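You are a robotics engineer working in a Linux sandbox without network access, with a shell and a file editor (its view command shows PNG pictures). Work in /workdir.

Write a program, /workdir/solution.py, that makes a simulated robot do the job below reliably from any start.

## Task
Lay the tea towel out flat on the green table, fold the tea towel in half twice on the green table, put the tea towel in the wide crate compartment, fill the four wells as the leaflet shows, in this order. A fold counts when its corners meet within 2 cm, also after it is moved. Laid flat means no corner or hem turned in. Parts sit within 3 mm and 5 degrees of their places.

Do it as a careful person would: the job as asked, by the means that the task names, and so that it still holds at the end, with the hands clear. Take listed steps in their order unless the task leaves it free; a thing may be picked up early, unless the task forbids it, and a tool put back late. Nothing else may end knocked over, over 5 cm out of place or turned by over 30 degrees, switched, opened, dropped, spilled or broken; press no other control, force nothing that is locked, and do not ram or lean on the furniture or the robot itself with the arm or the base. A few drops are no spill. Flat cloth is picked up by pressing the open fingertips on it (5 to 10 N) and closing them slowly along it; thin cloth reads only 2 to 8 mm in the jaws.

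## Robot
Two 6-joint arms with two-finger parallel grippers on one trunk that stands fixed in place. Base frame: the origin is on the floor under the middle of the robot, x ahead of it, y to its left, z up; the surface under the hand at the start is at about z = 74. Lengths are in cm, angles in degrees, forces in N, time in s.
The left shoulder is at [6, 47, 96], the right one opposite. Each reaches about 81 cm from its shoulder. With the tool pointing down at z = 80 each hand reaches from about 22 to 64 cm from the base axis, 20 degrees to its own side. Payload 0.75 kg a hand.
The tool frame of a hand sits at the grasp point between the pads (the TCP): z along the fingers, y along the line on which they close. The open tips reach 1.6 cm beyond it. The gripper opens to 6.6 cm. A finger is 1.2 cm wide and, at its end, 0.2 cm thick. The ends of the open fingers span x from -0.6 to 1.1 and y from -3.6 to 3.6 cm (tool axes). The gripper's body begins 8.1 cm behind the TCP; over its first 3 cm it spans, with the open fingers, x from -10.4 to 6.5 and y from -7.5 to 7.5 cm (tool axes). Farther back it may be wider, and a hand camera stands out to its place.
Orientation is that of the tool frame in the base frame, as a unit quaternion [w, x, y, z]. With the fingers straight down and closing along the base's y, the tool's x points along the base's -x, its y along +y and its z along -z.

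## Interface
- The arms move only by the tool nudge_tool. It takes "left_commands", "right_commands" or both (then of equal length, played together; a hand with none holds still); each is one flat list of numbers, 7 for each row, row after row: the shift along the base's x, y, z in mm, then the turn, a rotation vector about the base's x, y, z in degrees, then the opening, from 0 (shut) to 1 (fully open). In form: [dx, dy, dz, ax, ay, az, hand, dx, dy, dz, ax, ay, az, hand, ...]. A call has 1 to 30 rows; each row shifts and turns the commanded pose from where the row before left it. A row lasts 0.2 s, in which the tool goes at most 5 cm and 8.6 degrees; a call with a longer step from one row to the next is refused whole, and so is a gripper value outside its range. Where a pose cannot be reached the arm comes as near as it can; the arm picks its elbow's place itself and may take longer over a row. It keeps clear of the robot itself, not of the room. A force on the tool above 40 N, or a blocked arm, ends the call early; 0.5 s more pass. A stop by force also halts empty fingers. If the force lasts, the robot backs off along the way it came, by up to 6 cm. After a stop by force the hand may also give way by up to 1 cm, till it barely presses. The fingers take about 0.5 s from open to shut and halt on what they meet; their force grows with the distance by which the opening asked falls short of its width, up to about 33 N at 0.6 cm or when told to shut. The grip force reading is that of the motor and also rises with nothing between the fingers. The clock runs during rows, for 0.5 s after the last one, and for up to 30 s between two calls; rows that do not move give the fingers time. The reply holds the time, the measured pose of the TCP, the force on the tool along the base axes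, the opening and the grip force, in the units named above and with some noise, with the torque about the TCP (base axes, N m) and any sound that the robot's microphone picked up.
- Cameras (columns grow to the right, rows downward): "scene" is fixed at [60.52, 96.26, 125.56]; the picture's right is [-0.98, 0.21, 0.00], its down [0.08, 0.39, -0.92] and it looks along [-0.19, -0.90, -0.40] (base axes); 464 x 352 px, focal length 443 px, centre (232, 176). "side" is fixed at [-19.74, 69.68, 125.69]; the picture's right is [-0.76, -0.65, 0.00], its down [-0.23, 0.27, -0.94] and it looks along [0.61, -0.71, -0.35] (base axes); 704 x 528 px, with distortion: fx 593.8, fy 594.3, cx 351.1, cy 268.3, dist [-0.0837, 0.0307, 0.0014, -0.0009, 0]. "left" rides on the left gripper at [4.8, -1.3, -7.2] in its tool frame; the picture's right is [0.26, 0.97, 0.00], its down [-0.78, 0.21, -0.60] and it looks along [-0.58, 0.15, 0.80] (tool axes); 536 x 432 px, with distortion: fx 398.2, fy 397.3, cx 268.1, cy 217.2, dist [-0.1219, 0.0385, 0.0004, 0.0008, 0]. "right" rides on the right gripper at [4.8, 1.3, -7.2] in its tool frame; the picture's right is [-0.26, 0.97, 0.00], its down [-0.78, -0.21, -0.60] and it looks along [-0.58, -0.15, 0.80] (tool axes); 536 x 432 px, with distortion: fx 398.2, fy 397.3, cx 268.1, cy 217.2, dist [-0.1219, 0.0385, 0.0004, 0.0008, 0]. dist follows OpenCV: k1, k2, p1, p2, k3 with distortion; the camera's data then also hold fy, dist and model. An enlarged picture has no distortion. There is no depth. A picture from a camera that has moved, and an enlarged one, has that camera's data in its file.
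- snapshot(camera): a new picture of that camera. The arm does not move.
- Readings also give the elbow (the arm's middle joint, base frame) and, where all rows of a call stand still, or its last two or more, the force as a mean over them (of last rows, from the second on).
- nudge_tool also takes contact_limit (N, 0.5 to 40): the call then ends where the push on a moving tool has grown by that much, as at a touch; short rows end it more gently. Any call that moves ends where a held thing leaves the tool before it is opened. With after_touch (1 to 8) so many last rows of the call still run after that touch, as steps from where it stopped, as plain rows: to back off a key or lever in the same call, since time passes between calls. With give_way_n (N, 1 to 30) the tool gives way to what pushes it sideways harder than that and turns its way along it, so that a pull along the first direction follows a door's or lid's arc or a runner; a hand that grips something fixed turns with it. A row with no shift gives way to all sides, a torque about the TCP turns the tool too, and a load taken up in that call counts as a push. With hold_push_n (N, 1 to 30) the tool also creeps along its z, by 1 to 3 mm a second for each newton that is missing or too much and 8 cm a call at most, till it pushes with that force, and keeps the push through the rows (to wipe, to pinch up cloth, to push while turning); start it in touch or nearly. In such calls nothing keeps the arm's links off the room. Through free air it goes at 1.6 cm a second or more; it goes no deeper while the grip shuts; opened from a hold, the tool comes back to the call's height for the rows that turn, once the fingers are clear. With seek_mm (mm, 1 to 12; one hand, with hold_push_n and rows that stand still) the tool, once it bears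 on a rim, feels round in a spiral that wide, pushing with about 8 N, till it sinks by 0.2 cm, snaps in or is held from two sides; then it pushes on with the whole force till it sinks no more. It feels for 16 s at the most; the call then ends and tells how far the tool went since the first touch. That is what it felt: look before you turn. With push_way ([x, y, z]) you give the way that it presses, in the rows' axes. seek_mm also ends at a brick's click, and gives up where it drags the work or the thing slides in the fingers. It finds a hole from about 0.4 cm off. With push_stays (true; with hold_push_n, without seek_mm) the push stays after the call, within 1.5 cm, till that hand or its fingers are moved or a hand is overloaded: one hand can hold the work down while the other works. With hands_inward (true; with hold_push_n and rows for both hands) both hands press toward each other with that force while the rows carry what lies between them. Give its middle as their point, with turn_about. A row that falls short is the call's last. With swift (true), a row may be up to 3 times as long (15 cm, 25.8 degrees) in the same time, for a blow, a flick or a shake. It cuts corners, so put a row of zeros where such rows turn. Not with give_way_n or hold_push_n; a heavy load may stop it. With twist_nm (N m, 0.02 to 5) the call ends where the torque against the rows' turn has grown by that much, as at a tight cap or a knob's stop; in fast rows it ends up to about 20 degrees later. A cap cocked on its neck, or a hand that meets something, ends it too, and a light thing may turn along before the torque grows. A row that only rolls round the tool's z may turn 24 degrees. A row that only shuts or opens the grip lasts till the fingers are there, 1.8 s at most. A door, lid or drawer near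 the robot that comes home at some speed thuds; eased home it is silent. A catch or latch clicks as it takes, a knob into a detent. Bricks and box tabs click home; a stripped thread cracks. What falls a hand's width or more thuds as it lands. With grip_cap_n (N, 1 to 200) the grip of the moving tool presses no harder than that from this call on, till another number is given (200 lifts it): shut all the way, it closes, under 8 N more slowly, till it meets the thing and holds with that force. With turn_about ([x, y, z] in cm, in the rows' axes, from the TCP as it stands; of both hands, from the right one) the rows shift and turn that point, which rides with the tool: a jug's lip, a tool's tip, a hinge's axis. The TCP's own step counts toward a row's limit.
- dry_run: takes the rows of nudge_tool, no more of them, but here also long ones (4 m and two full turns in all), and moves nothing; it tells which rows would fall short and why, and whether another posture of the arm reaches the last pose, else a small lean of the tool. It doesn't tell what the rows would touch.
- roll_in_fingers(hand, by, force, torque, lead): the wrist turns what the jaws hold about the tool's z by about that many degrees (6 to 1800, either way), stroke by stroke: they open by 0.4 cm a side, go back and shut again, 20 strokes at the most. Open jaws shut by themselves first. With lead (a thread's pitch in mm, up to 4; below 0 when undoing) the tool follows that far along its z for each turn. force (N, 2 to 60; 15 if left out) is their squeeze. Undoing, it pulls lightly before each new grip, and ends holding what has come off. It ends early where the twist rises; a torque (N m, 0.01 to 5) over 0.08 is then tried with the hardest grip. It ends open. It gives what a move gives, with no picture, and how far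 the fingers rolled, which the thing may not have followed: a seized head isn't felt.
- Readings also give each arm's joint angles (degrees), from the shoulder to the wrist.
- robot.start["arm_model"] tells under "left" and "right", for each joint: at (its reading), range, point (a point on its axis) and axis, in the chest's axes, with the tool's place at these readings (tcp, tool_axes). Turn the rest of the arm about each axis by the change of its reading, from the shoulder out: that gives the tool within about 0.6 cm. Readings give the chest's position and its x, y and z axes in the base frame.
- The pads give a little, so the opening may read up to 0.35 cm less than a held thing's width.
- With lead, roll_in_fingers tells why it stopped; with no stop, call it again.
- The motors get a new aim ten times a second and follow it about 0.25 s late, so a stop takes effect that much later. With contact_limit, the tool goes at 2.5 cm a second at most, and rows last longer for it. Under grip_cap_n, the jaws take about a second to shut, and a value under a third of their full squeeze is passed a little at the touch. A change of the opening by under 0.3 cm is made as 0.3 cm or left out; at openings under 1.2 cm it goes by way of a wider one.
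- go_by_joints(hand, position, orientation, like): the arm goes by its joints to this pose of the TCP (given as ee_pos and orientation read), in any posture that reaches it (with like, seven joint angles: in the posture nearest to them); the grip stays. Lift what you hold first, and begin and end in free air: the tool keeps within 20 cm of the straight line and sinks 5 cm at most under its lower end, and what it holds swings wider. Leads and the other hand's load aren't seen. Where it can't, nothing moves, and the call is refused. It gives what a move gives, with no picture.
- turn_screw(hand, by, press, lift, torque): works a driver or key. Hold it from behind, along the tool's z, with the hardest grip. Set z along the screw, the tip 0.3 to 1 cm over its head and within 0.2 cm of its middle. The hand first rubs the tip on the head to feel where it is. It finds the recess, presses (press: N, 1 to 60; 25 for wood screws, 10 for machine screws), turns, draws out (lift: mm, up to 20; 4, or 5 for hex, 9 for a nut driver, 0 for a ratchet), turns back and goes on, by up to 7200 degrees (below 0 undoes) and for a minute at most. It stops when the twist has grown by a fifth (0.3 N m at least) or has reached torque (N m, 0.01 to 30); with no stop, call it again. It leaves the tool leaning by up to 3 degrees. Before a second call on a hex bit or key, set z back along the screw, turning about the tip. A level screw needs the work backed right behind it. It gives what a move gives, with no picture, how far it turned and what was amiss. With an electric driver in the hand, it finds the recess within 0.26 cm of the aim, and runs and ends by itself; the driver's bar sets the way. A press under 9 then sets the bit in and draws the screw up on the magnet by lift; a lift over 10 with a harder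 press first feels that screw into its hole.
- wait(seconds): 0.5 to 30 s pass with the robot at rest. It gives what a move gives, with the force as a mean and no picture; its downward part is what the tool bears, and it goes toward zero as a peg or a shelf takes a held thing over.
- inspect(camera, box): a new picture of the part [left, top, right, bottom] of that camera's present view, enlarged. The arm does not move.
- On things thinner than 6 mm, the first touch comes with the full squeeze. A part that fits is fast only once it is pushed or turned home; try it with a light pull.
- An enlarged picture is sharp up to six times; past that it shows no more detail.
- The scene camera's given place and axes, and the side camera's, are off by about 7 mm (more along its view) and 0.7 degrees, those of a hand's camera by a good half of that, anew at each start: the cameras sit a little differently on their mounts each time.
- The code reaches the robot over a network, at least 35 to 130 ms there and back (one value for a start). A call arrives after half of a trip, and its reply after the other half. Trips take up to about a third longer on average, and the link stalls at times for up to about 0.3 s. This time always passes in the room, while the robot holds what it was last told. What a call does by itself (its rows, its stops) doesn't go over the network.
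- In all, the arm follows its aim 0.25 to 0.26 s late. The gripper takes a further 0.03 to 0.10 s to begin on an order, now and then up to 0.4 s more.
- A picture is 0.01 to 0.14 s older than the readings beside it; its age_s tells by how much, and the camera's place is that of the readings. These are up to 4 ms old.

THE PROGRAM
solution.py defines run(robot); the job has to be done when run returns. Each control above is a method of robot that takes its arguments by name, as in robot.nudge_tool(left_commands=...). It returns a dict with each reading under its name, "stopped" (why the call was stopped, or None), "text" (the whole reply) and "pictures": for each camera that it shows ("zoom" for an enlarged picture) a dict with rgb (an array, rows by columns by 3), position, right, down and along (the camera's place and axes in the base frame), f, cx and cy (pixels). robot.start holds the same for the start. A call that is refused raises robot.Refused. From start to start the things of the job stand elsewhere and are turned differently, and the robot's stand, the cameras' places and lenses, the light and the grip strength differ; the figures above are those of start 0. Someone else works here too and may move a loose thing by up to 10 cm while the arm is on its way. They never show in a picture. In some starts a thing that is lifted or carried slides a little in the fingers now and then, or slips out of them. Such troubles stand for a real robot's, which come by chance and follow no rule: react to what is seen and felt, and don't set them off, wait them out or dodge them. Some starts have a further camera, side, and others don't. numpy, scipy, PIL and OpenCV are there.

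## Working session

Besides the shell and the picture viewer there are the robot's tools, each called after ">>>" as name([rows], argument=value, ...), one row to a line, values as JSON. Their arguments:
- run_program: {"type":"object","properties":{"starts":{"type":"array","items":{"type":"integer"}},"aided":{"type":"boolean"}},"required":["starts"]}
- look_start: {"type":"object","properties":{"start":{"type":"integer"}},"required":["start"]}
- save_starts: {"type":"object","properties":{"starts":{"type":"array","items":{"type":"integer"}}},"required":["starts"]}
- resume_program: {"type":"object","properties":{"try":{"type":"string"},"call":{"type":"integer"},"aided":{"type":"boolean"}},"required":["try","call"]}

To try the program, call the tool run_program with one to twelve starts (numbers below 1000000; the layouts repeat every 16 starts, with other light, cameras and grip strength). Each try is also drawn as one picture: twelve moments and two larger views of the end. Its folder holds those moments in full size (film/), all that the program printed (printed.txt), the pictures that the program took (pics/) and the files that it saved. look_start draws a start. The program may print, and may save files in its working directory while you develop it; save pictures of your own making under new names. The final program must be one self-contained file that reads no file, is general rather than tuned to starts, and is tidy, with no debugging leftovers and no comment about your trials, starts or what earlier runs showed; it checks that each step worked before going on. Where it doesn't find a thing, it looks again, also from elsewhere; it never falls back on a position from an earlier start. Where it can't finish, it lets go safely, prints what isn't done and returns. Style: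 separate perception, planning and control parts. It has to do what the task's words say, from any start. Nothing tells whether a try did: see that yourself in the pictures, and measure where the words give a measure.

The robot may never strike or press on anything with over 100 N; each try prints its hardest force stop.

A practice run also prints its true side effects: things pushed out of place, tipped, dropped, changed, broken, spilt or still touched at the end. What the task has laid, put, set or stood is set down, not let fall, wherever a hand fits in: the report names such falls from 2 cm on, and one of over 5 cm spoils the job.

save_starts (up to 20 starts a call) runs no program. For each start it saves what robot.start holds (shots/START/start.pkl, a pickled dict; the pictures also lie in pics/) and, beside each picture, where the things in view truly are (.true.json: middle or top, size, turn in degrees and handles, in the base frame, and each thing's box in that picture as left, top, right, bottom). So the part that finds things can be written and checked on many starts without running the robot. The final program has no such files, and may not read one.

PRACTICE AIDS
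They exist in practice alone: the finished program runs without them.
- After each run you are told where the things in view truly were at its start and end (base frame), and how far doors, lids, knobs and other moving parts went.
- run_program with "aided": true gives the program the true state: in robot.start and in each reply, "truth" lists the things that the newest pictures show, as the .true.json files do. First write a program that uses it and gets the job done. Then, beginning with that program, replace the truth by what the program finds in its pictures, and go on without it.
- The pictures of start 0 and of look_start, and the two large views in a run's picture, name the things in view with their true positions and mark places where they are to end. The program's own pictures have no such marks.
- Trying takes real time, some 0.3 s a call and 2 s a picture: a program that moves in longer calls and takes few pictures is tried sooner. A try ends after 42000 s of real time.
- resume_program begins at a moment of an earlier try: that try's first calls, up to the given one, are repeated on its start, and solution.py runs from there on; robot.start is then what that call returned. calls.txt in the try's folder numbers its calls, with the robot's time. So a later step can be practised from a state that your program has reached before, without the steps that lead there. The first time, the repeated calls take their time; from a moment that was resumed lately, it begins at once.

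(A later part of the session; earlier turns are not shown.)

```bash
cd /workdir; cat src/c_things.py
```

```text
# ======================================================================================
# Perception: table, crate, leaflet and items
# ======================================================================================

class TopView:
    """A grid on a level plane, and what the views show at each of its cells."""

    def __init__(self, views, low, high, cell, z=TABLE_Z + 0.1):
        self.low, self.cell = np.asarray(low, float), cell
        self.xy = np.dstack(np.meshgrid(*(np.arange(a, b, cell) for a, b in zip(low, high)), indexing="ij"))
        self.points = at_height(self.xy, z)
        self.pixels = {view: view.project(self.points) for view in views}

    def count(self, colour, others=()):
        """In how many of the views each cell has that colour."""
        return sum(np.round(view.share(colour, uv, others)) for view, uv in self.pixels.items())

    @cached_property
    def bare(self):
        return self.count("table") > 0

    def at(self, mask, xy):
        return ndimage.map_coordinates(mask.astype(np.uint8), ((xy - self.low) / self.cell).T, order=0, mode="nearest") > 0

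    def best(self, scores):
        return self.xy[np.unravel_index(scores.argmax(), scores.shape)]

    def outside(self, blocks, margin):
        return np.all([block.distance(self.points) > margin for block in blocks], axis=0)

    def patch(self, mask, weight=1.0):
        """The connected part of a mask that weighs most, without its whiskers."""
        radius = max(1, round(0.3 / self.cell))
        labels, count = ndimage.label(grown(shrunk(mask, radius), radius + 1) & mask)
        if count == 0:
            raise Failure("a thing is not in sight")
        return labels == 1 + np.argmax(ndimage.sum(mask * weight, labels, range(1, count + 1)))


def box_points(x, y, z):
    return np.array(list(itertools.product((-x / 2, x / 2), (-y / 2, y / 2), (-z / 2, z / 2))))


def ring_points(*rings):
    return np.array([[*along(angle) * radius, z] for radius, z in rings for angle in range(0, 360, 15)])


class Solid:
    """A thing of known shape, made of convex parts, that is placed by its outline against the table."""

    def __init__(self, *parts):
        self.parts, self.points = parts, np.vstack(parts)

    def resting(self, xy, yaw, tilt=np.eye(3)):
        return Pose(at_height(xy, TABLE_Z - (self.points @ tilt[2]).min()), rot(2, yaw) @ tilt)

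    def misses(self, pose, view, rim):
        """How many pixels the rim points lie outside the outline."""
        gaps = []
        for part in self.parts:
            local = (pose.p + part @ pose.R.T - view.camera.p) @ view.camera.R
            hull = cv2.convexHull((local[:, :2] / np.maximum(local[:, 2:], 1.0)).astype(np.float32))[:, 0].astype(float)
            normals = -across(unit(np.roll(hull, -1, 0) - hull))
            gaps.append((rim @ normals.T - (hull * normals).sum(1)).max(1))
        return np.min(gaps, axis=0) * view.focal[0] - 0.8

    def fit(self, views, pose, play=2.0):
        """Shift a pose by up to about play, and turn it about the vertical, to fit the views."""
        def moved(x):
            return Pose(pose.p + [x[0], x[1], 0], rot(2, x[2] * 10) @ pose.R)

        def residuals(x):
            return np.concatenate([self.misses(moved(x), view, rim) for view, rim in rims.items()]), 0.3

        x = np.zeros(3)
        for reach in (play, play / 2, play / 4, 0.25, 0.15):
            bands = {view: max(3.0, reach * view.focal[0] / norm(pose.p - view.camera.p)) for view in views}
            rims = {view: view.rim[abs(self.misses(moved(x), view, view.rim)) < band][::2] for view, band in bands.items()}
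            for _ in range(2):
                x = robust_step(residuals, x, np.mean(list(bands.values())) / 3, np.array([play, play, 4.0]))[0]
        return moved(x)

    def silhouette(self, pose, view):
        mask = np.zeros(view.rgb.shape[:2], np.uint8)
        for part in self.parts:
            uv = view.project(pose.p + part @ pose.R.T)
            cv2.fillConvexPoly(mask, cv2.convexHull(np.round(uv).astype(np.int32)), 1)
        return mask > 0

    def agreement(self, views, pose):
        """The share of the visible outline that has table outside it, less that with table inside."""
        outer, inner = [], []
        for view in views:
            mask, table = self.silhouette(pose, view), view.mask("table")
            play = max(2, round(0.2 * view.focal[0] / norm(pose.p - view.camera.p)))
            outer.append(table[grown(mask, play + 2) & ~grown(mask, play) & ~view.fingers])
            inner.append(table[shrunk(mask, play) & ~shrunk(mask, play + 2) & ~view.fingers])
        outer, inner = np.concatenate(outer), np.concatenate(inner)
        return outer.sum() / (len(outer) + 20) - 2 * inner.sum() / (len(inner) + 1)


# By how much their rounded edges make the boxes look smaller.
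BEVEL = 0.05


class Item(Solid):
    """A thing for a well: its colour, its well in the crate's axes, and where below its top it is held."""

    def __init__(self, name, colour, well, hold, *parts):
        super().__init__(*parts)
        self.name, self.colour, self.well, self.hold = name, colour, np.array(well), hold
        self.size = np.ptp(self.points, axis=0)
        self.round = len(self.points) > 8

    def coloured(self, views, pose):
        """How many pixels within the outline have the item's colour, per view."""
        return np.array([view.mask(self.colour)[self.silhouette(pose, view)].sum() for view in views])

    def contour(self, view, pose):
        """Points of the body that lie on its outline, and the outline's outward directions in the picture."""
        rows = []
        for part in self.parts if self.round else [box_points(*self.size - BEVEL)]:
            uv = view.project(pose.p + part @ pose.R.T)
            ring = cv2.convexHull(uv.astype(np.float32), returnPoints=False)[:, 0]
            for i, j in zip(ring, np.roll(ring, -1)):
                count = int(norm(uv[j] - uv[i]) / 5) + 1
                rows += [[*(part[i] + (part[j] - part[i]) * (k + 0.5) / count), *-across(unit(uv[j] - uv[i]))] for k in range(count)]
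        return np.hsplit(np.array(rows), [3])

    def fit_held(self, view, pose, tool):
        """The pose in the fingers of the camera's own hand that puts the outline on the picture's edges."""
        (points, normals), pivot = self.contour(view, pose), tip_of(tool)

        def moved(x):
            turn = turn_matrix(tool.R[:, 1] * x[3])
            return Pose(pivot + turn @ (pose.p - pivot) + tool.R @ x[:3], turn @ pose.R)

        best, spread = np.zeros(4), np.array([0.6, 0.2, 0.7, 7.0])
        steps = np.array(list(itertools.product(*(np.linspace(-1, 1, count) for count in (7, 3, 5, 5)))))
        for share, gap in ((1, 4), (0.45, 2.5), (0.2, 1.5), (0.1, 1)):
            options = best + steps * spread * share
            contrasts = view.contrast(np.array([p + points @ R.T for p, R in map(moved, options)]), normals * gap)
            best = options[np.argmax(contrasts - 0.02 * norm(options / spread) ** 2)]
        return moved(best)

    def stands_at(self, view, pose):
        """Whether the outline of the item's upper part fits the picture's edges best at this pose, and has its colour."""
        points, normals = self.contour(view, pose)
        upper = points[:, 2] > WELL_DEPTH + 0.6 - self.size[2] / 2
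        shifts = at_height(list(itertools.product(np.arange(-2.1, 2.2, 0.15), repeat=2)), 0.0)
        contrasts = view.contrast(pose.p + shifts[:, None] + points[upper] @ pose.R.T, normals[upper] * 2.5)
        return norm(shifts[contrasts.argmax()]) < 0.7 and self.coloured([view], pose)[0] > 100

    def top_first(self, views, pose):
        """The pose, turned end for end if the gold lid is seen at its foot."""
        if self.colour != "gold":
            return pose
        lid = Solid(self.points[self.points[:, 2] > 0], self.points[self.points[:, 2] > 0] * [1, 1, 0.5])
        poses = pose, Pose(pose.p, pose.R @ rot(0, 180))
        return max(poses, key=lambda p: sum(view.mask("gold")[lid.silhouette(p, view)].sum() for view in views))

    def guess(self, views, xy, tilt, yaws):
        """The resting pose near a place that covers most of the item's colour and least of the table."""
        shifts = at_height(list(itertools.product(np.arange(-4, 4.1, 0.4), repeat=2)), 0.0)
        points = np.vstack([self.points[::1 + 2 * self.round] * share for share in (0.85, 0.6, 0.3)])
        options = []
        for pose in (self.resting(xy, yaw, tilt) for yaw in yaws):
            placed = pose.p + points @ pose.R.T + shifts[:, None]
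            scores = sum(view.share(self.colour, uv) - 3 * view.share("table", uv)
                         for view in views for uv in [view.project(placed)]).sum(1)
            scores = ndimage.uniform_filter(scores.reshape(21, 21), 2).ravel()
            options.append((scores.max(), Pose(pose.p + shifts[scores.argmax()], pose.R)))
        return [pose for _, pose in sorted(options, key=lambda option: -option[0])[:3]]

    def identify(self, views, xy):
        """The best pose near a place, standing or else lying, and its agreement with the views."""
        half_turn = range(0, 180, 20)
        postures = [(np.eye(3), [0] if self.round else half_turn),
                    (rot(0, 90), range(0, 360, 20) if len(self.parts) > 1 else half_turn)]
        postures += [] if self.round else [(rot(1, 90), half_turn)]
        best = (-math.inf, None)
        for tilt, yaws in postures:
            for pose in self.guess(views, xy, tilt, yaws) if best[0] < 0.85 else []:
                pose = self.fit(views, pose, 1.0)
                best = max(best, (self.agreement(views, pose) - 0.05 * (tilt[2, 2] < 1), pose), key=lambda b: b[0])
        return best

    def find(self, views, others, near, radius):
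        """The item's pose within a radius of a place, or None if no pose agrees enough with the views."""
        tops = [TopView(views, np.subtract(near[:2], radius), np.add(near[:2], radius), 0.5, TABLE_Z + z)
                for z in (0.8, 3.0, 5.2)]
        votes = sum(top.count(self.colour, others) * ~top.bare for top in tops)
        votes = ndimage.gaussian_filter(votes, 2) * (ndimage.uniform_filter(tops[0].bare.astype(float), 25) > 0.2)
        for _ in range(4):
            xy = tops[0].best(votes)
            counts = self.coloured(views, self.resting(xy, 0))
            best = [views[i] for i in np.argsort(-counts)[:4] if counts[i] > 20]
            score, pose = self.identify(best, xy) if best and votes.max() > 0.1 else (0, None)
            if score > 0.45:
                return self.top_first(best, pose)
            votes[norm(tops[0].xy - xy) < 5] = 0
        return None


# In the order of the leaflet's steps.
ITEMS = [
    Item("candle tin", "gold", (9.6, -10.55), 1.9, ring_points((2.69, -2.8), (2.75, 2.8))),
    Item("wax melt bar", "lilac", (2.55, -10.55), 2.6, box_points(5.0, 1.8, 7.5)),
    Item("matchbox", "blue", (-3.5, -10.55), 1.8, box_points(3.6, 1.5, 5.6)),
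    Item("oil bottle", "amber", (-9.75, -10.55), 3.9, ring_points((1.6, -3.8), (1.6, 1.0), (0.9, 1.9)),
         ring_points((1.0, 1.8), (1.0, 3.8))),
]
CRATE_SIZE = np.array([28.0, 28.8, 3.6])
CRATE_FLOOR_Z, WELL_DEPTH, CHAMFER = TABLE_Z + 0.5, 2.25, 0.15
COMPARTMENT, COMPARTMENT_SIZE = np.array([0.0, 3.5]), np.array([26.6, 20.4])
CRATE = Solid(box_points(*CRATE_SIZE))
LEAFLET_SIZE = np.array([19.3, 42.0, 27.6])
LEAFLET = Solid(np.array([(x, y, z) for x, z in ((-9.65, -13.8), (9.65, -13.8), (0.0, 13.8)) for y in (-21, 21)]))


def find_left_edge(top):
    """The y at which the table ends on the left."""
    table = grown(shrunk(top.bare, 2), 2)
    rows = table[(top.xy[:, 0, 0] > 22) & (top.xy[:, 0, 0] < 60) & table.any(1)]
    if len(rows) == 0:
        raise Failure("the table's edge is not in sight")
    return float(np.percentile(top.xy[0, -1, 1] - rows[:, ::-1].argmax(1) * top.cell, 65))


def find_near_edge(top):
    """The x at which the table begins."""
    table = top.patch(top.bare)
    return float(np.percentile(top.xy[0, 0, 0] + table[:, table.any(0)].argmax(0) * top.cell, 30))


def find_crate(views, top):
    """The crate's pose; its wells lie along the side to the right."""
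    wood = ndimage.uniform_filter(((top.count("wood") > 1) & ~top.bare).astype(float), CRATE_SIZE[:2] // top.cell)
    return refit_crate(views, CRATE.resting(top.best(wood), 0), 3.0)


def refit_crate(views, pose, play):
    views = [view for view in views if view.mask("wood").mean() > 0.08]
    if views:
        pose = CRATE.fit(views, pose, play)
        if CRATE.agreement(views, pose) > 0.3:
            return pose
    raise Failure("the crate is not in sight")


def in_crate(crate, xy):
    """A place that is given in the crate's axes."""
    return crate.p[:2] + crate.R[:2, :2] @ xy


def well_rim(item):
    """Points on the inner rim of an item's well in the crate's axes, and their outward directions."""
    half = item.size[1::-1] / 2 + 0.04
    if item.round:
        outward = np.array([along(angle) for angle in range(0, 360, 12)])
        points = outward * half
    else:
        outward = np.repeat([along(angle) for angle in range(0, 360, 90)], 8, axis=0)
        points = (outward + across(outward) * np.tile(np.linspace(-0.75, 0.75, 8), 4)[:, None]) * half
    return np.c_[at_height(points + item.well, CRATE_SIZE[2] / 2 - CHAMFER), at_height(outward, 0.0)]


def fit_wells(view, crate, items, hidden):
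    """The crate's shift that puts the rims of these items' empty wells on the picture's edges.

    Also gives, for each point of the rims that is in sight, whether it fits.
    """
    points, outward = np.hsplit(np.vstack([well_rim(item) for item in items]), 2)
    shade = np.log(view.smooth.sum(2) + 20)

    def pixels(shift, ways):
        local = points[:, None] + outward[:, None] * np.reshape(ways, (-1, 1))
        return view.project(crate.p + shift + local @ crate.R.T).astype(np.float32)

    def in_sight(uv):
        return view.inside(uv).all(1) & ~cv2.remap(hidden.astype(np.uint8), uv, None, cv2.INTER_NEAREST).any(1)

    def contrast(shift):
        uv = pixels(shift, [-0.2, 0.2])
        return np.clip(np.diff(cv2.remap(shade, uv, None, cv2.INTER_LINEAR))[in_sight(uv)], -0.1, 0.1).sum()

    def residuals(shift):
        return ((pixels(shift, 0)[:, 0] - found) * normals).sum(1), clear / 3

    shift = max(at_height(list(itertools.product(np.arange(-1.4, 1.5, 0.2), repeat=2)), 0.0), key=contrast)
    for reach in (0.45, 0.3, 0.15):
        uv = pixels(shift, np.linspace(-reach, reach, 31))
        profile = cv2.remap(shade, uv, None, cv2.INTER_LINEAR)
        rise = profile[:, 4:] - profile[:, :-4]
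        clear = in_sight(uv) & (rise.max(1) > 0.1 * reach)
        found, normals = uv[np.arange(len(uv)), rise.argmax(1) + 2], unit(uv[:, -1] - uv[:, 0])
        for _ in range(3):
            shift = robust_step(residuals, shift, 6 * reach, np.array([1.0, 1.0, 0.3]))[0]
    return shift, (clear & (abs(residuals(shift)[0]) < 1.5))[in_sight(uv)]


def align_wells(view, crate, items):
    """Fit the crate to its outline, then to the rims of these items' empty wells; also gives the share of the rims that fits."""
    for play in (2.0, 1.5):
        crate = CRATE.fit([view], CRATE.resting(crate.p, heading(crate.R[:, 0])), play)
    shift, fitting = fit_wells(view, crate, items, view.fingers)
    return Pose(crate.p + shift, crate.R), fitting.sum() / max(25, len(fitting))


def wells_shift(view, crate, items, in_front):
    """How far the wells lie off the crate's pose, if enough of their rims shows past the things in front."""
    hidden = view.fingers | grown(np.any([solid.silhouette(pose, view) for solid, pose in in_front], axis=0), 5)
    shift, fitting = fit_wells(view, crate, items, hidden)
    return shift * (fitting.sum() >= max(10, 0.6 * len(fitting)) and norm(shift) < 0.7)


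def towel_in_crate(views, crate):
    """The area of cloth within the crate's wide compartment, and that on its walls."""
    centre = in_crate(crate, COMPARTMENT)
    areas = []
    for z, inner, outer in ((CRATE_FLOOR_Z + 1.0, -99, 0.0), (TABLE_Z + CRATE_SIZE[2], 0.1, 0.7)):
        top = TopView(views, centre - 17, centre + 17, 0.2, z)
        beyond = (abs((top.xy - centre) @ crate.R[:2, :2]) - COMPARTMENT_SIZE / 2).max(-1)
        cloth = (top.count("cloth") > 0) & (top.count("wood") == 0) & ~top.bare
        areas.append((cloth & (beyond > inner) & (beyond < outer)).sum() * top.cell ** 2)
    return areas


def find_leaflet(views, top, crate):
    """The pose of the leaflet's stand, which is behind the crate."""
    x, y = top.xy[..., 0], top.xy[..., 1]
    paper = ~top.bare & (top.count("cloth") > 0) & (x > crate.p[0] + 14.5) & (x < crate.p[0] + 36) & (y < crate.p[1] + 40)
    cells = top.xy[top.patch(paper & (y > crate.p[1] - 27))]
    guess = np.percentile(cells[:, 0], 5) + LEAFLET_SIZE[0] / 2, np.percentile(cells[:, 1], 98) - LEAFLET_SIZE[1] / 2
    return LEAFLET.fit(views, LEAFLET.resting(guess, 0), 5.0)
```

```bash
cd /workdir; cat src/d_towel.py; cat dev/wt.py
```

```text
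# ======================================================================================
# Perception: the towel
# ======================================================================================

TOWEL_LENGTH, TOWEL_WIDTH = 45.2, 31.2
# The stripes run lengthwise; the middle one lies a little to one side of the middle line.
STRIPE_PITCH, STRIPE_OFFSET = 4.9, 0.7
# A corner's place and the directions of its two hems; where they are told apart, a is the long one.
Corner = namedtuple("Corner", "p a b")
# A hem's corners by the hand that takes them, its length, whether it is a long one, the sign of x on the side
# where the cloth lies once the hem is turned across the robot, and how far other cloth shows beyond each corner.
Hem = namedtuple("Hem", "corners length long side overlaps", defaults=[dict.fromkeys(HANDS, 0.0)])


def square_corner(p, a, inside):
    return Corner(p, a, across(a) * np.sign(across(a) @ inside))


def other_way(corner):
    return Corner(corner.p, corner.b, corner.a)


def colour_along(views, colour, p, way, distances):
    """How much of a colour the views show at these distances from a point along a way."""
    grid = at_height(p + distances[:, None, None] * way + np.linspace(-0.6, 0.6, 7)[:, None] * across(way), TABLE_Z + 0.3)
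    return sum(view.share(colour, view.project(grid)).mean(1) for view in views)


def distance_to_stripe(views, p, way):
    """How far along a way the nearest stripe lies from a point, or None if no stripes show there."""
    distances = np.arange(-STRIPE_PITCH, STRIPE_PITCH, 0.05)
    wave = colour_along(views, "red", p, way, distances) @ np.exp(2j * np.pi * distances / STRIPE_PITCH)
    return np.angle(wave) * STRIPE_PITCH / (2 * np.pi) if abs(wave) > 3 else None


def distance_to_table(view, p, way):
    """How far along a way the cloth reaches from a point, or None if it does not end nearby."""
    distances = np.arange(0, 8, 0.05)
    bare = colour_along([view], "table", p, way, distances) > 0.5
    return distances[bare.argmax()] if bare.any() else None


class Quad:
    """Four corners: near right, far right, far left and near left."""

    def __init__(self, corners):
        self.corners = np.array(corners)
        self.centre = self.corners.mean(0)
        self.ends = {"right": self.corners[:2].mean(0), "left": self.corners[2:].mean(0)}
        self.leftward = unit(self.ends["left"] - self.ends["right"])
        self.away = -across(self.leftward)
        sides = norm(np.roll(self.corners, -1, 0) - self.corners)
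        self.widths, self.lengths = sides[::2], sides[1::2]

    @property
    def bearing(self):
        """The heading of the longer sides."""
        return heading(self.leftward if self.lengths.sum() > self.widths.sum() else self.away)

    def misfit(self, length, width):
        short, long = sorted((self.lengths, self.widths), key=sum)
        return max(abs(long - length).max(), abs(short - width).max())


class Towel:
    """The outline of the cloth on the table, counter-clockwise in even steps."""

    STEP = 0.25

    def __init__(self, views, low, high, blocks):
        self.views = views
        top = TopView(views, low, high, 0.15)
        red = top.count("red") > 0
        cloth = (top.count("cloth") > 0) & ~top.bare & top.outside(blocks, 0.3)
        cloth = ndimage.binary_fill_holes(shrunk(grown(top.patch(cloth, red), 3), 3))
        self.area, self.centre = cloth.sum() * top.cell ** 2, top.xy[cloth].mean(0)
        if (red & cloth).sum() * top.cell ** 2 < 6:
            raise Failure("the towel is not in sight")
        cells = max(cv2.findContours(cloth.astype(np.uint8), cv2.RETR_EXTERNAL, cv2.CHAIN_APPROX_NONE)[0], key=len)
        ring = ndimage.gaussian_filter1d(top.xy[cells[:, 0, 1], cells[:, 0, 0]], 1.5, axis=0, mode="wrap")
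        way = np.r_[0, np.cumsum(norm(np.diff(ring, axis=0)))]
        self.points = np.array([np.interp(np.arange(0, way[-1], self.STEP), way, part) for part in ring.T]).T
        self.outward = -across(unit(self.ahead(0.75) - self.ahead(-0.75)))
        self.seen = top.at(top.bare, self.points + self.outward * 0.7)
        self.cut = (np.minimum(self.points - low, high - self.points) < 1.2).any(1)
        self.striped = np.array([top.at(red, self.points - self.outward * depth) for depth in (0.8, 1.3, 1.8, 2.3)])

    def ahead(self, way):
        return np.roll(self.points, -round(way / self.STEP), axis=0)

    def unseen(self):
        """The middle of the longest stretch of the outline that no view shows, or None."""
        labels, count = ndimage.label(~self.seen & ~self.cut)
        longest = max((self.points[labels == k + 1] for k in range(count)), key=len, default=[])
        return longest.mean(0) if len(longest) * self.STEP > 3 else None

    def edge(self, p, way, inward, reach):
        """The straight edge that runs from near p along that way: a point on it, and its direction."""
        for band in (3.0, 1.0):
            local = (self.points - p) @ np.array([way, inward]).T
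            on = self.seen & (local[:, 0] > 1) & (local[:, 0] < reach) & (abs(local[:, 1]) < band)
            on &= self.outward @ inward < -0.8
            if on.sum() * self.STEP > 2.5:
                fit = cv2.fitLine(self.points[on].astype(np.float32), cv2.DIST_L1, 0, 0.01, 0.01).ravel().astype(float)
                way = fit[:2] * np.sign(fit[:2] @ way)
                p, inward = fit[2:] + way * ((p - fit[2:]) @ way), square_corner(p, way, inward).b
        return p, way

    def corner_near(self, guess, reach=11.0):
        """Where the edges meet that run roughly like a guessed corner's."""
        (p, a), (q, b) = self.edge(guess.p, guess.a, guess.b, reach), self.edge(guess.p, guess.b, guess.a, reach)
        if abs(a @ b) > 0.7:
            return guess
        return Corner(p + a * ((q - p) @ across(b)) / (a @ across(b)), a, b)

    def outermost(self, angle):
        """The corner that sticks out farthest along a heading."""
        p = self.points[self.seen][np.argmax(self.points[self.seen] @ along(angle))]
        corner = self.corner_near(Corner(p, along(angle + 135), along(angle - 135)))
        return corner if norm(corner.p - p) < 1.5 else corner._replace(p=p)

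    @cached_property
    def quad(self):
        box = cv2.boxPoints(cv2.minAreaRect(self.points.astype(np.float32))).astype(float)
        box = np.array(sorted(box, key=lambda p: heading(p - box.mean(0))))
        box = max((np.roll(box, k, 0) for k in range(4)), key=lambda b: unit(b[3] - b[0])[1])
        return Quad([self.corner_near(Corner(p, unit(box[(i + 1) % 4] - p), unit(box[i - 1] - p))).p
                     for i, p in enumerate(box)])

    def corner_gaps(self):
        """How far the outline falls short of each corner of its four sides."""
        return norm(self.points[:, None] - self.quad.corners).min(0)

    def raggedness(self):
        """How far the outline strays from its four sides, or falls short of their corners."""
        ring = self.quad.corners.astype(np.float32)
        return max(*self.corner_gaps(), *(abs(cv2.pointPolygonTest(ring, tuple(p), True)) for p in self.points[self.seen]))

    def is_spread(self):
        """Whether all four hems lie open, whatever the corners do."""
        return self.quad.misfit(TOWEL_LENGTH, TOWEL_WIDTH) < 2.0 and self.corner_gaps().max() < 7.0

    def turned_in_side(self):
        """If the towel lies spread but for a turned-in corner, the side of that hem: 1 for near, -1 for far."""
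        gaps = self.corner_gaps()
        if self.is_spread() and 1.2 < gaps.max() < 4.5:
            return 1 if gaps.argmax() in (0, 3) else -1
        return None

    def long_hem(self, side):
        """The near or the far hem of the towel that lies spread or folded lengthwise."""
        quad = self.quad
        ends = zip(HANDS, quad.corners[[3, 0] if side > 0 else [2, 1]])
        return Hem({h: Corner(p, quad.leftward * -SIDE[h], quad.away * side) for h, p in ends}, TOWEL_LENGTH, True, side)

    def measures(self, length, width, tolerance):
        """Whether the cloth lies as a rectangle of that size."""
        return self.quad.misfit(length, width) < tolerance + 0.25 and self.raggedness() < tolerance

    def middle_stripe(self):
        """How far beyond the flat towel's middle line its middle stripe lies."""
        found = [distance_to_stripe(self.views, self.quad.centre + self.quad.leftward * y, self.quad.away) for y in (-18, -9, 0, 9, 18)]
        return math.copysign(STRIPE_OFFSET, sum(distance or 0.0 for distance in found))

    def fold_errors(self, hand, stripe):
        """At one end of the lengthwise fold: by how much the upper hem falls short of the lower, and overshoots it.

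        The stripes tell where the upper layer's hem and the towel's middle line are.
        """
        inward, away = self.quad.leftward * -SIDE[hand], self.quad.away
        p = self.quad.ends[hand] + inward * 2.2
        distance, local = distance_to_stripe(self.views, p, away), (self.points - p) @ np.array([away, inward]).T
        sides = local[self.seen & (local[:, 1] > -1.2) & (local[:, 1] < 2.5), 0]
        if distance is None or not (sides < 0).any() or not (sides > 0).any():
            raise Failure("the folded towel's end is not in sight")
        middle = TOWEL_WIDTH / 4 + wrap(distance - stripe - TOWEL_WIDTH / 4, STRIPE_PITCH)
        return middle - TOWEL_WIDTH / 2 - np.median(sides[sides < 0]), 2 * (np.percentile(sides[sides > 0], 75) - middle)

    def fold_mismatch(self, stripe):
        """How far the corners of the lengthwise fold are from meeting."""
        short, long = np.transpose([self.fold_errors(hand, stripe) for hand in HANDS])
        return math.hypot(max(abs(short).max(), long.max() - 0.3), max(0.0, self.quad.lengths[1] - TOWEL_LENGTH - 0.4))

    def upper_hem(self, stripe):
        """The hem on top of the lengthwise fold."""
        hem, overlaps = self.long_hem(1), {h: float(np.clip(self.fold_errors(h, stripe)[0] - 0.2, 0, 3)) for h in HANDS}
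        return hem._replace(corners={h: k._replace(p=k.p + k.b * overlaps[h]) for h, k in hem.corners.items()}, overlaps=overlaps)

    def corner_at(self, i, way):
        """The corner at a point of the outline, to be held by the hem that runs that way round."""
        a, b = (unit(self.ahead(side * 4.0)[i] - self.points[i]) for side in (way, -way))
        return Corner(self.points[i], *(along(heading(a + b) - 45 * side) for side in (way, -way)))

    def hems(self):
        """Stretches between two corners that look like a whole hem, each with its likeness.

        The stripes end on the short hems and run alongside the long ones.
        """
        before, after = unit(self.points - self.ahead(-2.5)), unit(self.ahead(2.5) - self.points)
        bend = np.degrees(np.arctan2((across(before) * after).sum(1), (before * after).sum(1))) * self.seen
        tips = np.flatnonzero((bend == ndimage.maximum_filter1d(bend, 17, mode="wrap")) & (bend > 35))
        bordered = self.striped.any(0)
        for i, j in itertools.permutations(tips, 2):
            stretch = np.arange(i - 16, j + 16 + len(bend) * (j < i)) % len(bend)
            length, middle, beyond = (len(stretch) - 32) * self.STEP, stretch[28:-28], np.r_[stretch[:12], stretch[-12:]]
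            if not 20 < length < 50:
                continue
            long = length > 37.5
            likeness = (min(bend[i], 90) + min(bend[j], 90) - max(0, abs(bend[middle]).max() - 30) / 2) / 45
            likeness -= abs(length - (TOWEL_LENGTH if long else TOWEL_WIDTH)) / 3
            if long:
                likeness += 8 * bordered[middle].mean() * (norm(self.points[i] - self.points[j]) / length) ** 2
            else:
                labels, count = ndimage.label(self.striped[0, middle])
                stripe_ends = sum(0.4 < (labels == k + 1).sum() * self.STEP < 2.4 for k in range(count))
                likeness += min(stripe_ends, 6) * 0.75 + 3 * bordered[beyond].mean()
            first, second = self.corner_at(i, 1), self.corner_at(j, -1)
            if long and first.p[1] > second.p[1]:
                yield likeness, Hem({"left": first, "right": second}, length, long, 1)
            elif long:
                yield likeness, Hem({"left": second, "right": first}, length, long, -1)
            elif unit(second.p - first.p)[1] > -0.35:
                yield likeness, Hem({"left": other_way(second), "right": other_way(first)}, length, long, 1)
            else:
                yield likeness, Hem({"left": other_way(first), "right": other_way(second)}, length, long, -1)
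"""tries per well from an unlogged run: the pictures with a held item"""
import sys,glob,json,numpy as np
from core import *
run=sys.argv[1]
for d in sorted(glob.glob(f'/workdir/runs/{run}_start*')):
    out=[]
    for f in sorted(glob.glob(d+'/pics/*_right.json'))[25:]:
        p=json.load(open(f)); pos=p['position']
        if pos[2]<94.5 and pos[1]<-36: out.append((int(f.split('/')[-1][:3]),round(pos[0]),round(pos[2],1)))
    groups=[]
    for o in out:
        if groups and o[0]-groups[-1][-1][0]<10: groups[-1].append(o)
        else: groups.append([o])
    print(d[-3:],[(g[0][0],g[0][1],len(g)) for g in groups])
```

```bash
cd /workdir; cp -r src src_035; cp solution.py solution_035.py; sed -n 286,303p src/h_job.py; cat dev/rs.py; cat dev/rp.py; cat dev/wall.sh; ls runs | tail -30 | tr '\n' ' '
```

```text
        rig.let_go(pinches, 1.5)
        return self.smooth_corner(self.scene.see_spread(56, 33), -side)

    # ---- folding

    def fold(self):
        """Fold the flat towel twice; where a fold turns out uneven, lay it flat and begin anew."""
        for tries, tolerance in enumerate(self.FOLD_TOLERANCES):
            if tries:
                self.flatten()
            try:
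                self.fold_lengthwise(tolerance)
                self.fold_across()
                return
            except Failure:
                self.rig.set_down_cloth()
        raise Failure("the towel's folds are not even")

"""replay all spread looks of an unlogged run"""
from rp import *
run=sys.argv[1]
for s in map(int,sys.argv[2:]):
    R=Replay(run,s); info=[]
    for n in R.ns[20:]:
        f=glob.glob(R.dir+f'{n:03d}_*.json')[0]; p=json.load(open(f)); info.append((n,f[:-5].split('_')[-1][0],p['position'][2]))
    groups=[]
    for n,h,z in info:
        if z>96:
            if groups and n-groups[-1][-1]<4: groups[-1].append(n)
            else: groups.append([n])
        else: groups.append([-9]) if groups and groups[-1][-1]>0 else None
    print('==',s,'edges',R.scene.layout.near_edge,R.scene.layout.left_edge)
    for g in groups:
        if g[0]<0: continue
        try:
            t=R.towel(*g)
            if t.area>200: print(g,'A%.0f'%t.area,end=' '); tell(t)
        except Exception as e: pass
"""perception replayed from an unlogged run's pictures"""
import pickle,json,glob,sys,numpy as np
from PIL import Image
from core import *
np.set_printoptions(precision=2,suppress=True,linewidth=200)
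class Replay:
    def __init__(s,run,start):
        s.dir=f'/workdir/runs/{run}_start{start}/pics/'; s.start=pickle.load(open(f'/workdir/shots/{start}/start.pkl','rb'))
        s.arms={h:Arm(h,s.start) for h in HANDS}; s.mount={}
        for h in HANDS: s.mount[h]=View(s.start['pictures'][h],s.arms[h],np.array(s.start[h+'_joint angles'],float)[Arm.JOINTS],6.6).mount
        s.ns=sorted(int(f.split('/')[-1][:3]) for f in glob.glob(s.dir+'*.png') if '/000_' not in f)
        views=[s.view(n) for n in s.ns[:2*len(list(survey_poses()))]]
        calibrate_by_features(s.arms,Matches(views))
        s.scene=sc=Scene(s); top=TopView(views,(15,-90),(92,62),0.3); sc.crate=find_crate(views,top); sc.leaflet=find_leaflet(views,top,sc.crate)
        sc.layout=Layout(find_near_edge(top),find_left_edge(top),sc.crate); s.blocks=sc.blocks()
    def view(s,n,opening=6.6):
        f=glob.glob(s.dir+f'{n:03d}_*.png')[0]; h=f[:-4].split('_')[-1]; p=json.load(open(f[:-4]+'.json')); p['rgb']=np.array(Image.open(f).convert('RGB'))
        axes=Rotation.from_matrix(np.array([p[k] for k in ("right","down","along")]).T).as_matrix(); R=axes@s.mount[h].R.T
        q=s.arms[h].inverse(Pose(np.array(p['position'])-R@s.mount[h].p,R),-30)
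        return View(p,s.arms[h],q,opening)
    def towel(s,*ns): return s.scene.outline([s.view(n) for n in ns])
def tell(t): print('quad',t.quad.corners.round(1).tolist(),'L',t.quad.lengths,'W',t.quad.widths,'gaps',t.corner_gaps(),'rag %.2f'%t.raggedness(),'side',t.turned_in_side())
#!/bin/bash
export OMP_NUM_THREADS=1 OPENBLAS_NUM_THREADS=1; cd /workdir/dev
python3 world.py 0 1 2 3 4 5 6 7 "$@" > /tmp/a.txt 2>&1 &  python3 world.py 8 9 10 11 12 13 14 15 "$@" > /tmp/b.txt 2>&1; wait; cat /tmp/a.txt /tmp/b.txt | sed 's/Not done.*//' | cut -c1-260
028_start190 028_start191 029_start161 030_start161 031_start161 032_start161 033_start192 033_start193 033_start194 033_start195 033_start196 033_start197 033_start198 033_start199 033_start200 033_start201 033_start202 033_start203 035_start204 035_start205 035_start206 035_start207 035_start208 035_start209 035_start210 035_start211 035_start212 035_start213 035_start214 035_start215 
```

```bash
cd /workdir; cat src/g_rig.py
```

```text
# ======================================================================================
# Control
# ======================================================================================

GRIP_FORCE = 15
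CLOTH_Z = TABLE_Z + 0.2
# The most that the jaws read on a ridge of a single layer, and on the folded towel's end if it lies straight in them.
RIDGE_THICKNESS, END_THICKNESS = 0.3, 0.7


class Rig:
    """Moves the hands to true poses, making up for joint errors, sag and friction."""

    ROW_TIME = 0.2

    def __init__(self, robot):
        self.robot = robot
        self.reading = robot.start
        self.arms = {h: Arm(h, robot.start) for h in HANDS}
        self.blocks = [STAND]
        self.width = {h: JAW_SPAN for h in HANDS}
        self.push = {h: 0.0 for h in HANDS}
        self.goal, self.aim, self.drag, self.pivot = {}, {}, {}, {}
        for hand in HANDS:
            self.drag[hand] = np.zeros(6)
            self.resync(hand)

    # ---- readings

    def read_joints(self, hand):
        return np.array(self.reading[hand + "_joint angles"], float)[Arm.JOINTS]

    def joints(self, hand):
        q = self.read_joints(hand)
        return q + self.arms[hand].offset(q)

    def pose(self, hand):
        return self.arms[hand].forward(self.joints(hand))

    def opening(self, hand):
        return self.reading[hand + "_opening"]

    def force(self, hand):
        return np.array(self.reading[hand + "_force"], float)

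    def look(self, hand):
        picture = self.robot.snapshot(camera=hand)["pictures"][hand]
        return View(picture, self.arms[hand], self.read_joints(hand), self.opening(hand))

    # ---- moving

    def aim_for(self, hand, q):
        """The pose to ask for so that the joints come to rest at the true angles q."""
        arm = self.arms[hand]
        return arm.forward(q - arm.offset(q) - arm.rest_error(q, self.drag[hand], self.push[hand]))

    def resync(self, hand):
        """Take the motors' aim anew from where the hand rests."""
        self.goal[hand] = self.pivot[hand] = self.joints(hand)
        self.aim[hand] = self.aim_for(hand, self.goal[hand])

    def target(self, hand):
        """The true pose that the hand was last sent to."""
        return self.arms[hand].forward(self.goal[hand])

    def next_row(self, hand, q, width, push):
        """The row that takes the hand on to the joint angles q."""
        self.push[hand] = push
        moved = q - self.pivot[hand]
        self.drag[hand] = np.where(abs(moved) > 0.2, np.sign(moved), self.drag[hand])
        self.pivot[hand] = np.where(moved * self.drag[hand] > 0, q, self.pivot[hand])
        before, after = self.aim[hand], self.aim_for(hand, q)
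        after = blend(before, after, 1 / max(1.0, pose_gap(before, after, 4.9, 8.4)))
        self.goal[hand], self.aim[hand], self.width[hand] = q, after, width
        return [*(after.p - before.p) * 10, *turn_vector(after.R @ before.R.T), min(1.0, width / JAW_SPAN)]

    def play(self, tracks, widths=None, pushes=None, **options):
        """Run rows of joint angles, jaw widths and downward pushes per hand; False if cut short."""
        count = max(len(track) for track in tracks.values())
        for first in range(0, count, 30):
            commands = {}
            for hand, track in tracks.items():
                columns = track, (widths or {}).get(hand, [self.width[hand]]), (pushes or {}).get(hand, [0.0])
                rows = [self.next_row(hand, *(column[min(i, len(column) - 1)] for column in columns))
                        for i in range(first, min(first + 30, count))]
                commands[hand + "_commands"] = [float(x) for row in rows for x in row]
            self.reading = self.robot.nudge_tool(**commands, **options)
            if self.reading["stopped"] or "out of reach" in self.reading["text"]:
                for hand in tracks:
                    self.push[hand] = 0.0
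                    self.resync(hand)
                return False
        return True

    def track(self, hand, poses, counts, by_joints=False):
        """Joint angles row by row, from the hand's goal through the poses."""
        arm, track = self.arms[hand], []
        q, pose = self.goal[hand], self.target(hand)
        for goal, count in zip(poses, counts):
            end = arm.inverse(goal, -6)
            for share in np.arange(1, count + 1) / count:
                if by_joints and end is not None:
                    track.append(q + (end - q) * share)
                else:
                    track.append(arm.inverse(blend(pose, goal, share), -6))
            if any(step is None for step in track) or (by_joints and abs(end - q).max() > 200):
                raise Failure(f"the {hand} hand cannot reach {np.round(goal.p)}")
            q, pose = end, goal
        return track

    def follow(self, fine, speed, widths=None, ease=True, calm=False, **options):
        """Run finely stepped joint tracks at speed cm/s; calm ones do not set hanging cloth swinging."""
        step, rows = min(speed * self.ROW_TIME, 3.6), 1e-6
        for hand, joints in fine.items():
            poses = [self.arms[hand].forward(q) for q in joints]
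            gaps = [pose_gap(a, b, step, min(6.5, 2 + 2 * step)) for a, b in zip(poses, poses[1:])]
            rows = np.maximum(rows, np.maximum(gaps, abs(np.diff(joints, axis=0)).max(1) / 11))
        clock = np.r_[0, np.cumsum(rows)]
        times = np.linspace(0, clock[-1], math.ceil(clock[-1]) + 1)
        times = np.r_[times[1:-1], times[-1] - times[1] * np.array([0.35, 0.08] * (ease and not calm) + [0])]
        times = np.pad(times, 3 * calm, constant_values=(0, times[-1]))
        window = np.ones(4) / 4 if calm else np.ones(1)
        tracks = {h: list(np.array([np.convolve(np.interp(times, clock, q), window, "valid") for q in joints.T]).T)
                  for h, joints in fine.items()}
        return self.play(tracks, {h: [w] for h, w in (widths or {}).items()}, **options)

    def move(self, paths, speed=15.0, by_joints=False, **options):
        """Move the hands together through their poses (one or a list per hand)."""
        paths = {h: [p] if isinstance(p, Pose) else list(p) for h, p in paths.items()}
        counts = np.max([[1 + int(pose_gap(a, b, 1.5, 4)) for a, b in zip([self.target(h)] + poses, poses)]
                         for h, poses in paths.items()], axis=0)
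        fine = {h: np.array([self.goal[h]] + self.track(h, poses, counts, by_joints)) for h, poses in paths.items()}
        return self.follow(fine, speed, **options)

    def travel(self, goals, widths=None, speed=20.0, ease=True):
        """Take hands to poses by a free way; an empty hand that is in the way goes home."""
        ends = {h: self.arms[h].inverse(pose, -2) for h, pose in goals.items()}
        if any(q is None for q in ends.values()):
            raise Failure("a hand cannot reach its goal")
        stages = plan_travel(self.arms, self.goal, ends, self.blocks, [h for h in HANDS if h in goals or self.width[h] > 0.1])
        for stage in stages:
            last = stage is stages[-1]
            if not self.follow(stage, speed, widths, ease and last) and not last:
                raise Failure("a hand was stopped on its way")

    def settle(self, hands, tolerance=0.15, tries=3):
        """Correct what the hands, in free air, are still off their goals."""
        for _ in range(tries):
            goals = {h: self.goal[h] for h in hands if norm(self.pose(h).p - self.target(h).p) > tolerance}
            if not goals:
                return
            for hand in goals:
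                self.resync(hand)
            self.play({h: [q, q] for h, q in goals.items()})

    def jaws(self, widths, rows=2, goals=None, **options):
        """Open or shut the jaws evenly over so many rows, while the hands go on to goals."""
        goals = {h: (goals or {}).get(h, raised(self.target(h), 0.02)) for h in widths}
        tracks = {h: self.track(h, [goals[h]], [rows + 1]) for h in widths}
        ramps = {h: np.linspace(self.width[h], w, rows + 1)[1:] for h, w in widths.items()}
        return self.play(tracks, ramps, **options)

    def tips(self):
        return {h: tip_of(self.target(h)) for h in HANDS}

    # ---- cloth

    def press(self, poses, push, starts=None):
        """Set the fingertips down with a push; returns how far above their poses they stop."""
        self.move(starts or {h: raised(pose, 1.2) for h, pose in poses.items()}, 8)
        self.settle(poses, 0.2, 2)
        self.play({h: self.track(h, [pose, pose], [3, 3]) for h, pose in poses.items()}, None,
                  {h: [0, 0, 0, push / 2, push] for h in poses})
        return {h: float(np.clip(self.pose(h).p[2] - pose.p[2], -0.5, 0.8)) for h, pose in poses.items()}

    def wipe(self, paths, push, widths=None, **options):
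        """Take the pressed fingertips through poses, one a row."""
        self.play({h: self.track(h, poses, [1] * len(poses)) for h, poses in paths.items()}, widths,
                  {h: [push] for h in paths}, **options)

    def gather(self, pinches, push, rows=6):
        """Press the fingertips down, shut them along the table and lift them a little."""
        level = self.press({h: k.pose(k.width, CLOTH_Z) for h, k in pinches.items()}, push)
        widths = {h: [k.width, *np.linspace(k.width, 0, rows + 1), 0, 0] for h, k in pinches.items()}
        self.wipe({h: [k.pose(max(0.4, w), CLOTH_Z + level[h]) for w in widths[h][:-1]] for h, k in pinches.items()},
                  push, {h: steps[1:] for h, steps in widths.items()}, grip_cap_n=200)
        self.move({h: k.pose(0.4, CLOTH_Z + 2.5) for h, k in pinches.items()}, 7, ease=False)

    def pinch(self, pinches, aim):
        """Pinch up the cloth where aim(view, pinch) says; a pinch that reads empty or too thick is made anew."""
        self.travel({h: k.pose(k.width, CLOTH_Z + 4) for h, k in pinches.items()}, {h: k.width for h, k in pinches.items()})
        push = 10.0
        for thickest in (RIDGE_THICKNESS, JAW_SPAN):
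            for hand, pinch in pinches.items():
                pinch.spot = pinch.spot + pinch.out * aim(self.look(hand), pinch)
            self.gather(pinches, push)
            pinches = {h: k for h, k in pinches.items() if not self.holds([h]) or self.opening(h) > thickest}
            if not pinches:
                return
            push = 8.0 if self.holds(pinches) else 15.0
            self.unpinch(pinches, dict.fromkeys(pinches, 0.0))
        raise Failure("a pinch missed the towel")

    def unpinch(self, pinches, draws, lead=0.0, push=7.0, rows=6):
        """Set pinched ridges down from a lead farther out, open them along the table, and draw the cloth taut."""
        z, shares = CLOTH_Z, np.linspace(0, 1, rows + 1)[1:]
        level = self.press({h: k.pose(0.4, z) for h, k in pinches.items()}, push,
                           {h: k.pose(0.4, z + 1.6, k.out * lead) for h, k in pinches.items()})
        widths = {h: 0.4 + (k.width - 0.4) * shares for h, k in pinches.items()}
        self.wipe({h: [k.pose(w, z + level[h]) for w in [0.4, *widths[h]]]
                   + [k.pose(k.width, z + level[h], draws[h] * t) for t in (0, 0.25, 0.5, 0.75, 1, 1)]
                   for h, k in pinches.items()}, push, widths)
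        self.move({h: k.pose(k.width, z + 4, draws[h]) for h, k in pinches.items()}, 8)

    def smooth(self, hand, paths):
        """Wipe one hand's fingertips lightly along its path, while the other hand holds the cloth down."""
        self.travel({h: raised(poses[0], 3) for h, poses in paths.items()}, dict.fromkeys(HANDS, 1.0), ease=False)
        self.press({h: poses[0] for h, poses in paths.items() if h != hand}, 15)
        level = self.press({hand: paths[hand][0]}, 3)[hand]
        self.wipe({hand: [raised(pose, level) for pose in paths[hand][1:] + paths[hand][-1:]]}, 3)
        self.move({h: raised(self.target(h), 3) for h in HANDS}, 8, ease=False)

    def holds(self, hands, thickness=0.08):
        return all(self.opening(h) >= thickness for h in hands)

    def carry(self, pinches, stations, speed=None, **options):
        """Take pinched cloth through stations (a point and a turn per hand); one a row if no speed is given."""
        paths = {h: [k.carried(*station[h]) for station in stations] for h, k in pinches.items()}
        for hand, pinch in pinches.items():
            pinch.turn = stations[-1][hand][1]
        for _ in range(3):
            if speed:
                done = self.move(paths, speed, by_joints=True, **options)
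            else:
                done = self.play({h: self.track(h, poses, [1] * len(poses), True) for h, poses in paths.items()})
            if "force" in (self.reading["stopped"] or "") or not self.holds(pinches):
                raise Failure("the towel was lost or caught on its way")
            if done:
                return
            passed = np.argmin(sum(norm([pose.p for pose in poses] - self.target(h).p) for h, poses in paths.items()))
            paths = {h: poses[min(passed + 1, len(poses) - 1):] for h, poses in paths.items()}

    def let_go(self, pinches, width=3.5, rise=7.0):
        """Open the outer fingers only, and rise."""
        outs = {h: at_height(along(heading(k.out) + k.turn), 0.0) for h, k in pinches.items()}
        tips = {h: self.tips()[h] + outs[h] * (width / 2 - 0.2) for h in pinches}
        self.jaws({h: width for h in pinches}, 4, {h: k.carried(tips[h]) for h, k in pinches.items()})
        self.move({h: k.carried(tips[h] + UP * rise) for h, k in pinches.items()}, 10, ease=False)

    def skid(self, hand, poses, width, push, hover=2.5):
        """Slide cloth over the table under the open fingertips."""
        self.travel(dict(HOME, **{hand: raised(poses[0], hover)}), {hand: width}, ease=False)
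        level = self.press({hand: poses[0]}, push)[hand]
        self.wipe({hand: [raised(pose, level) for pose in poses[1:] + poses[-1:]]}, push)
        self.resync(hand)
        self.move({hand: raised(self.target(hand), hover + 0.5)}, 8, ease=False)

    def set_down_cloth(self):
        """Lower whatever cloth the hands hold, and open them."""
        tips = {h: tip for h, tip in self.tips().items() if self.width[h] < 0.1}
        if tips:
            clear = min(block.distance(at_height(tip, TABLE_Z + 3)) for block in self.blocks for tip in tips.values()) > 8
            drop = max(0, min(tip[2] for tip in tips.values()) - TABLE_Z - (5 if clear else 12))
            self.move({h: reaching(self.arms[h], tip - UP * drop, self.target(h).R, -2) for h, tip in tips.items()},
                      12, by_joints=True)
            self.jaws({h: JAW_SPAN for h in tips})

    # ---- items

    def back_off(self, hand, way):
        """Draw the hand back along its fingers, if they are down among the things."""
        if tip_of(self.target(hand))[2] < CRUISE_Z - 3:
            self.move({hand: drawn_back(self.target(hand), way)}, 12, ease=False)

    def grip(self, hand, width):
        """Shut the jaws gently; True if they hold something about that wide."""
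        self.jaws({hand: 0.0}, 2, grip_cap_n=GRIP_FORCE)
        self.play({hand: [self.goal[hand]] * 2})
        return abs(self.opening(hand) + 0.15 - width) < 0.5
```

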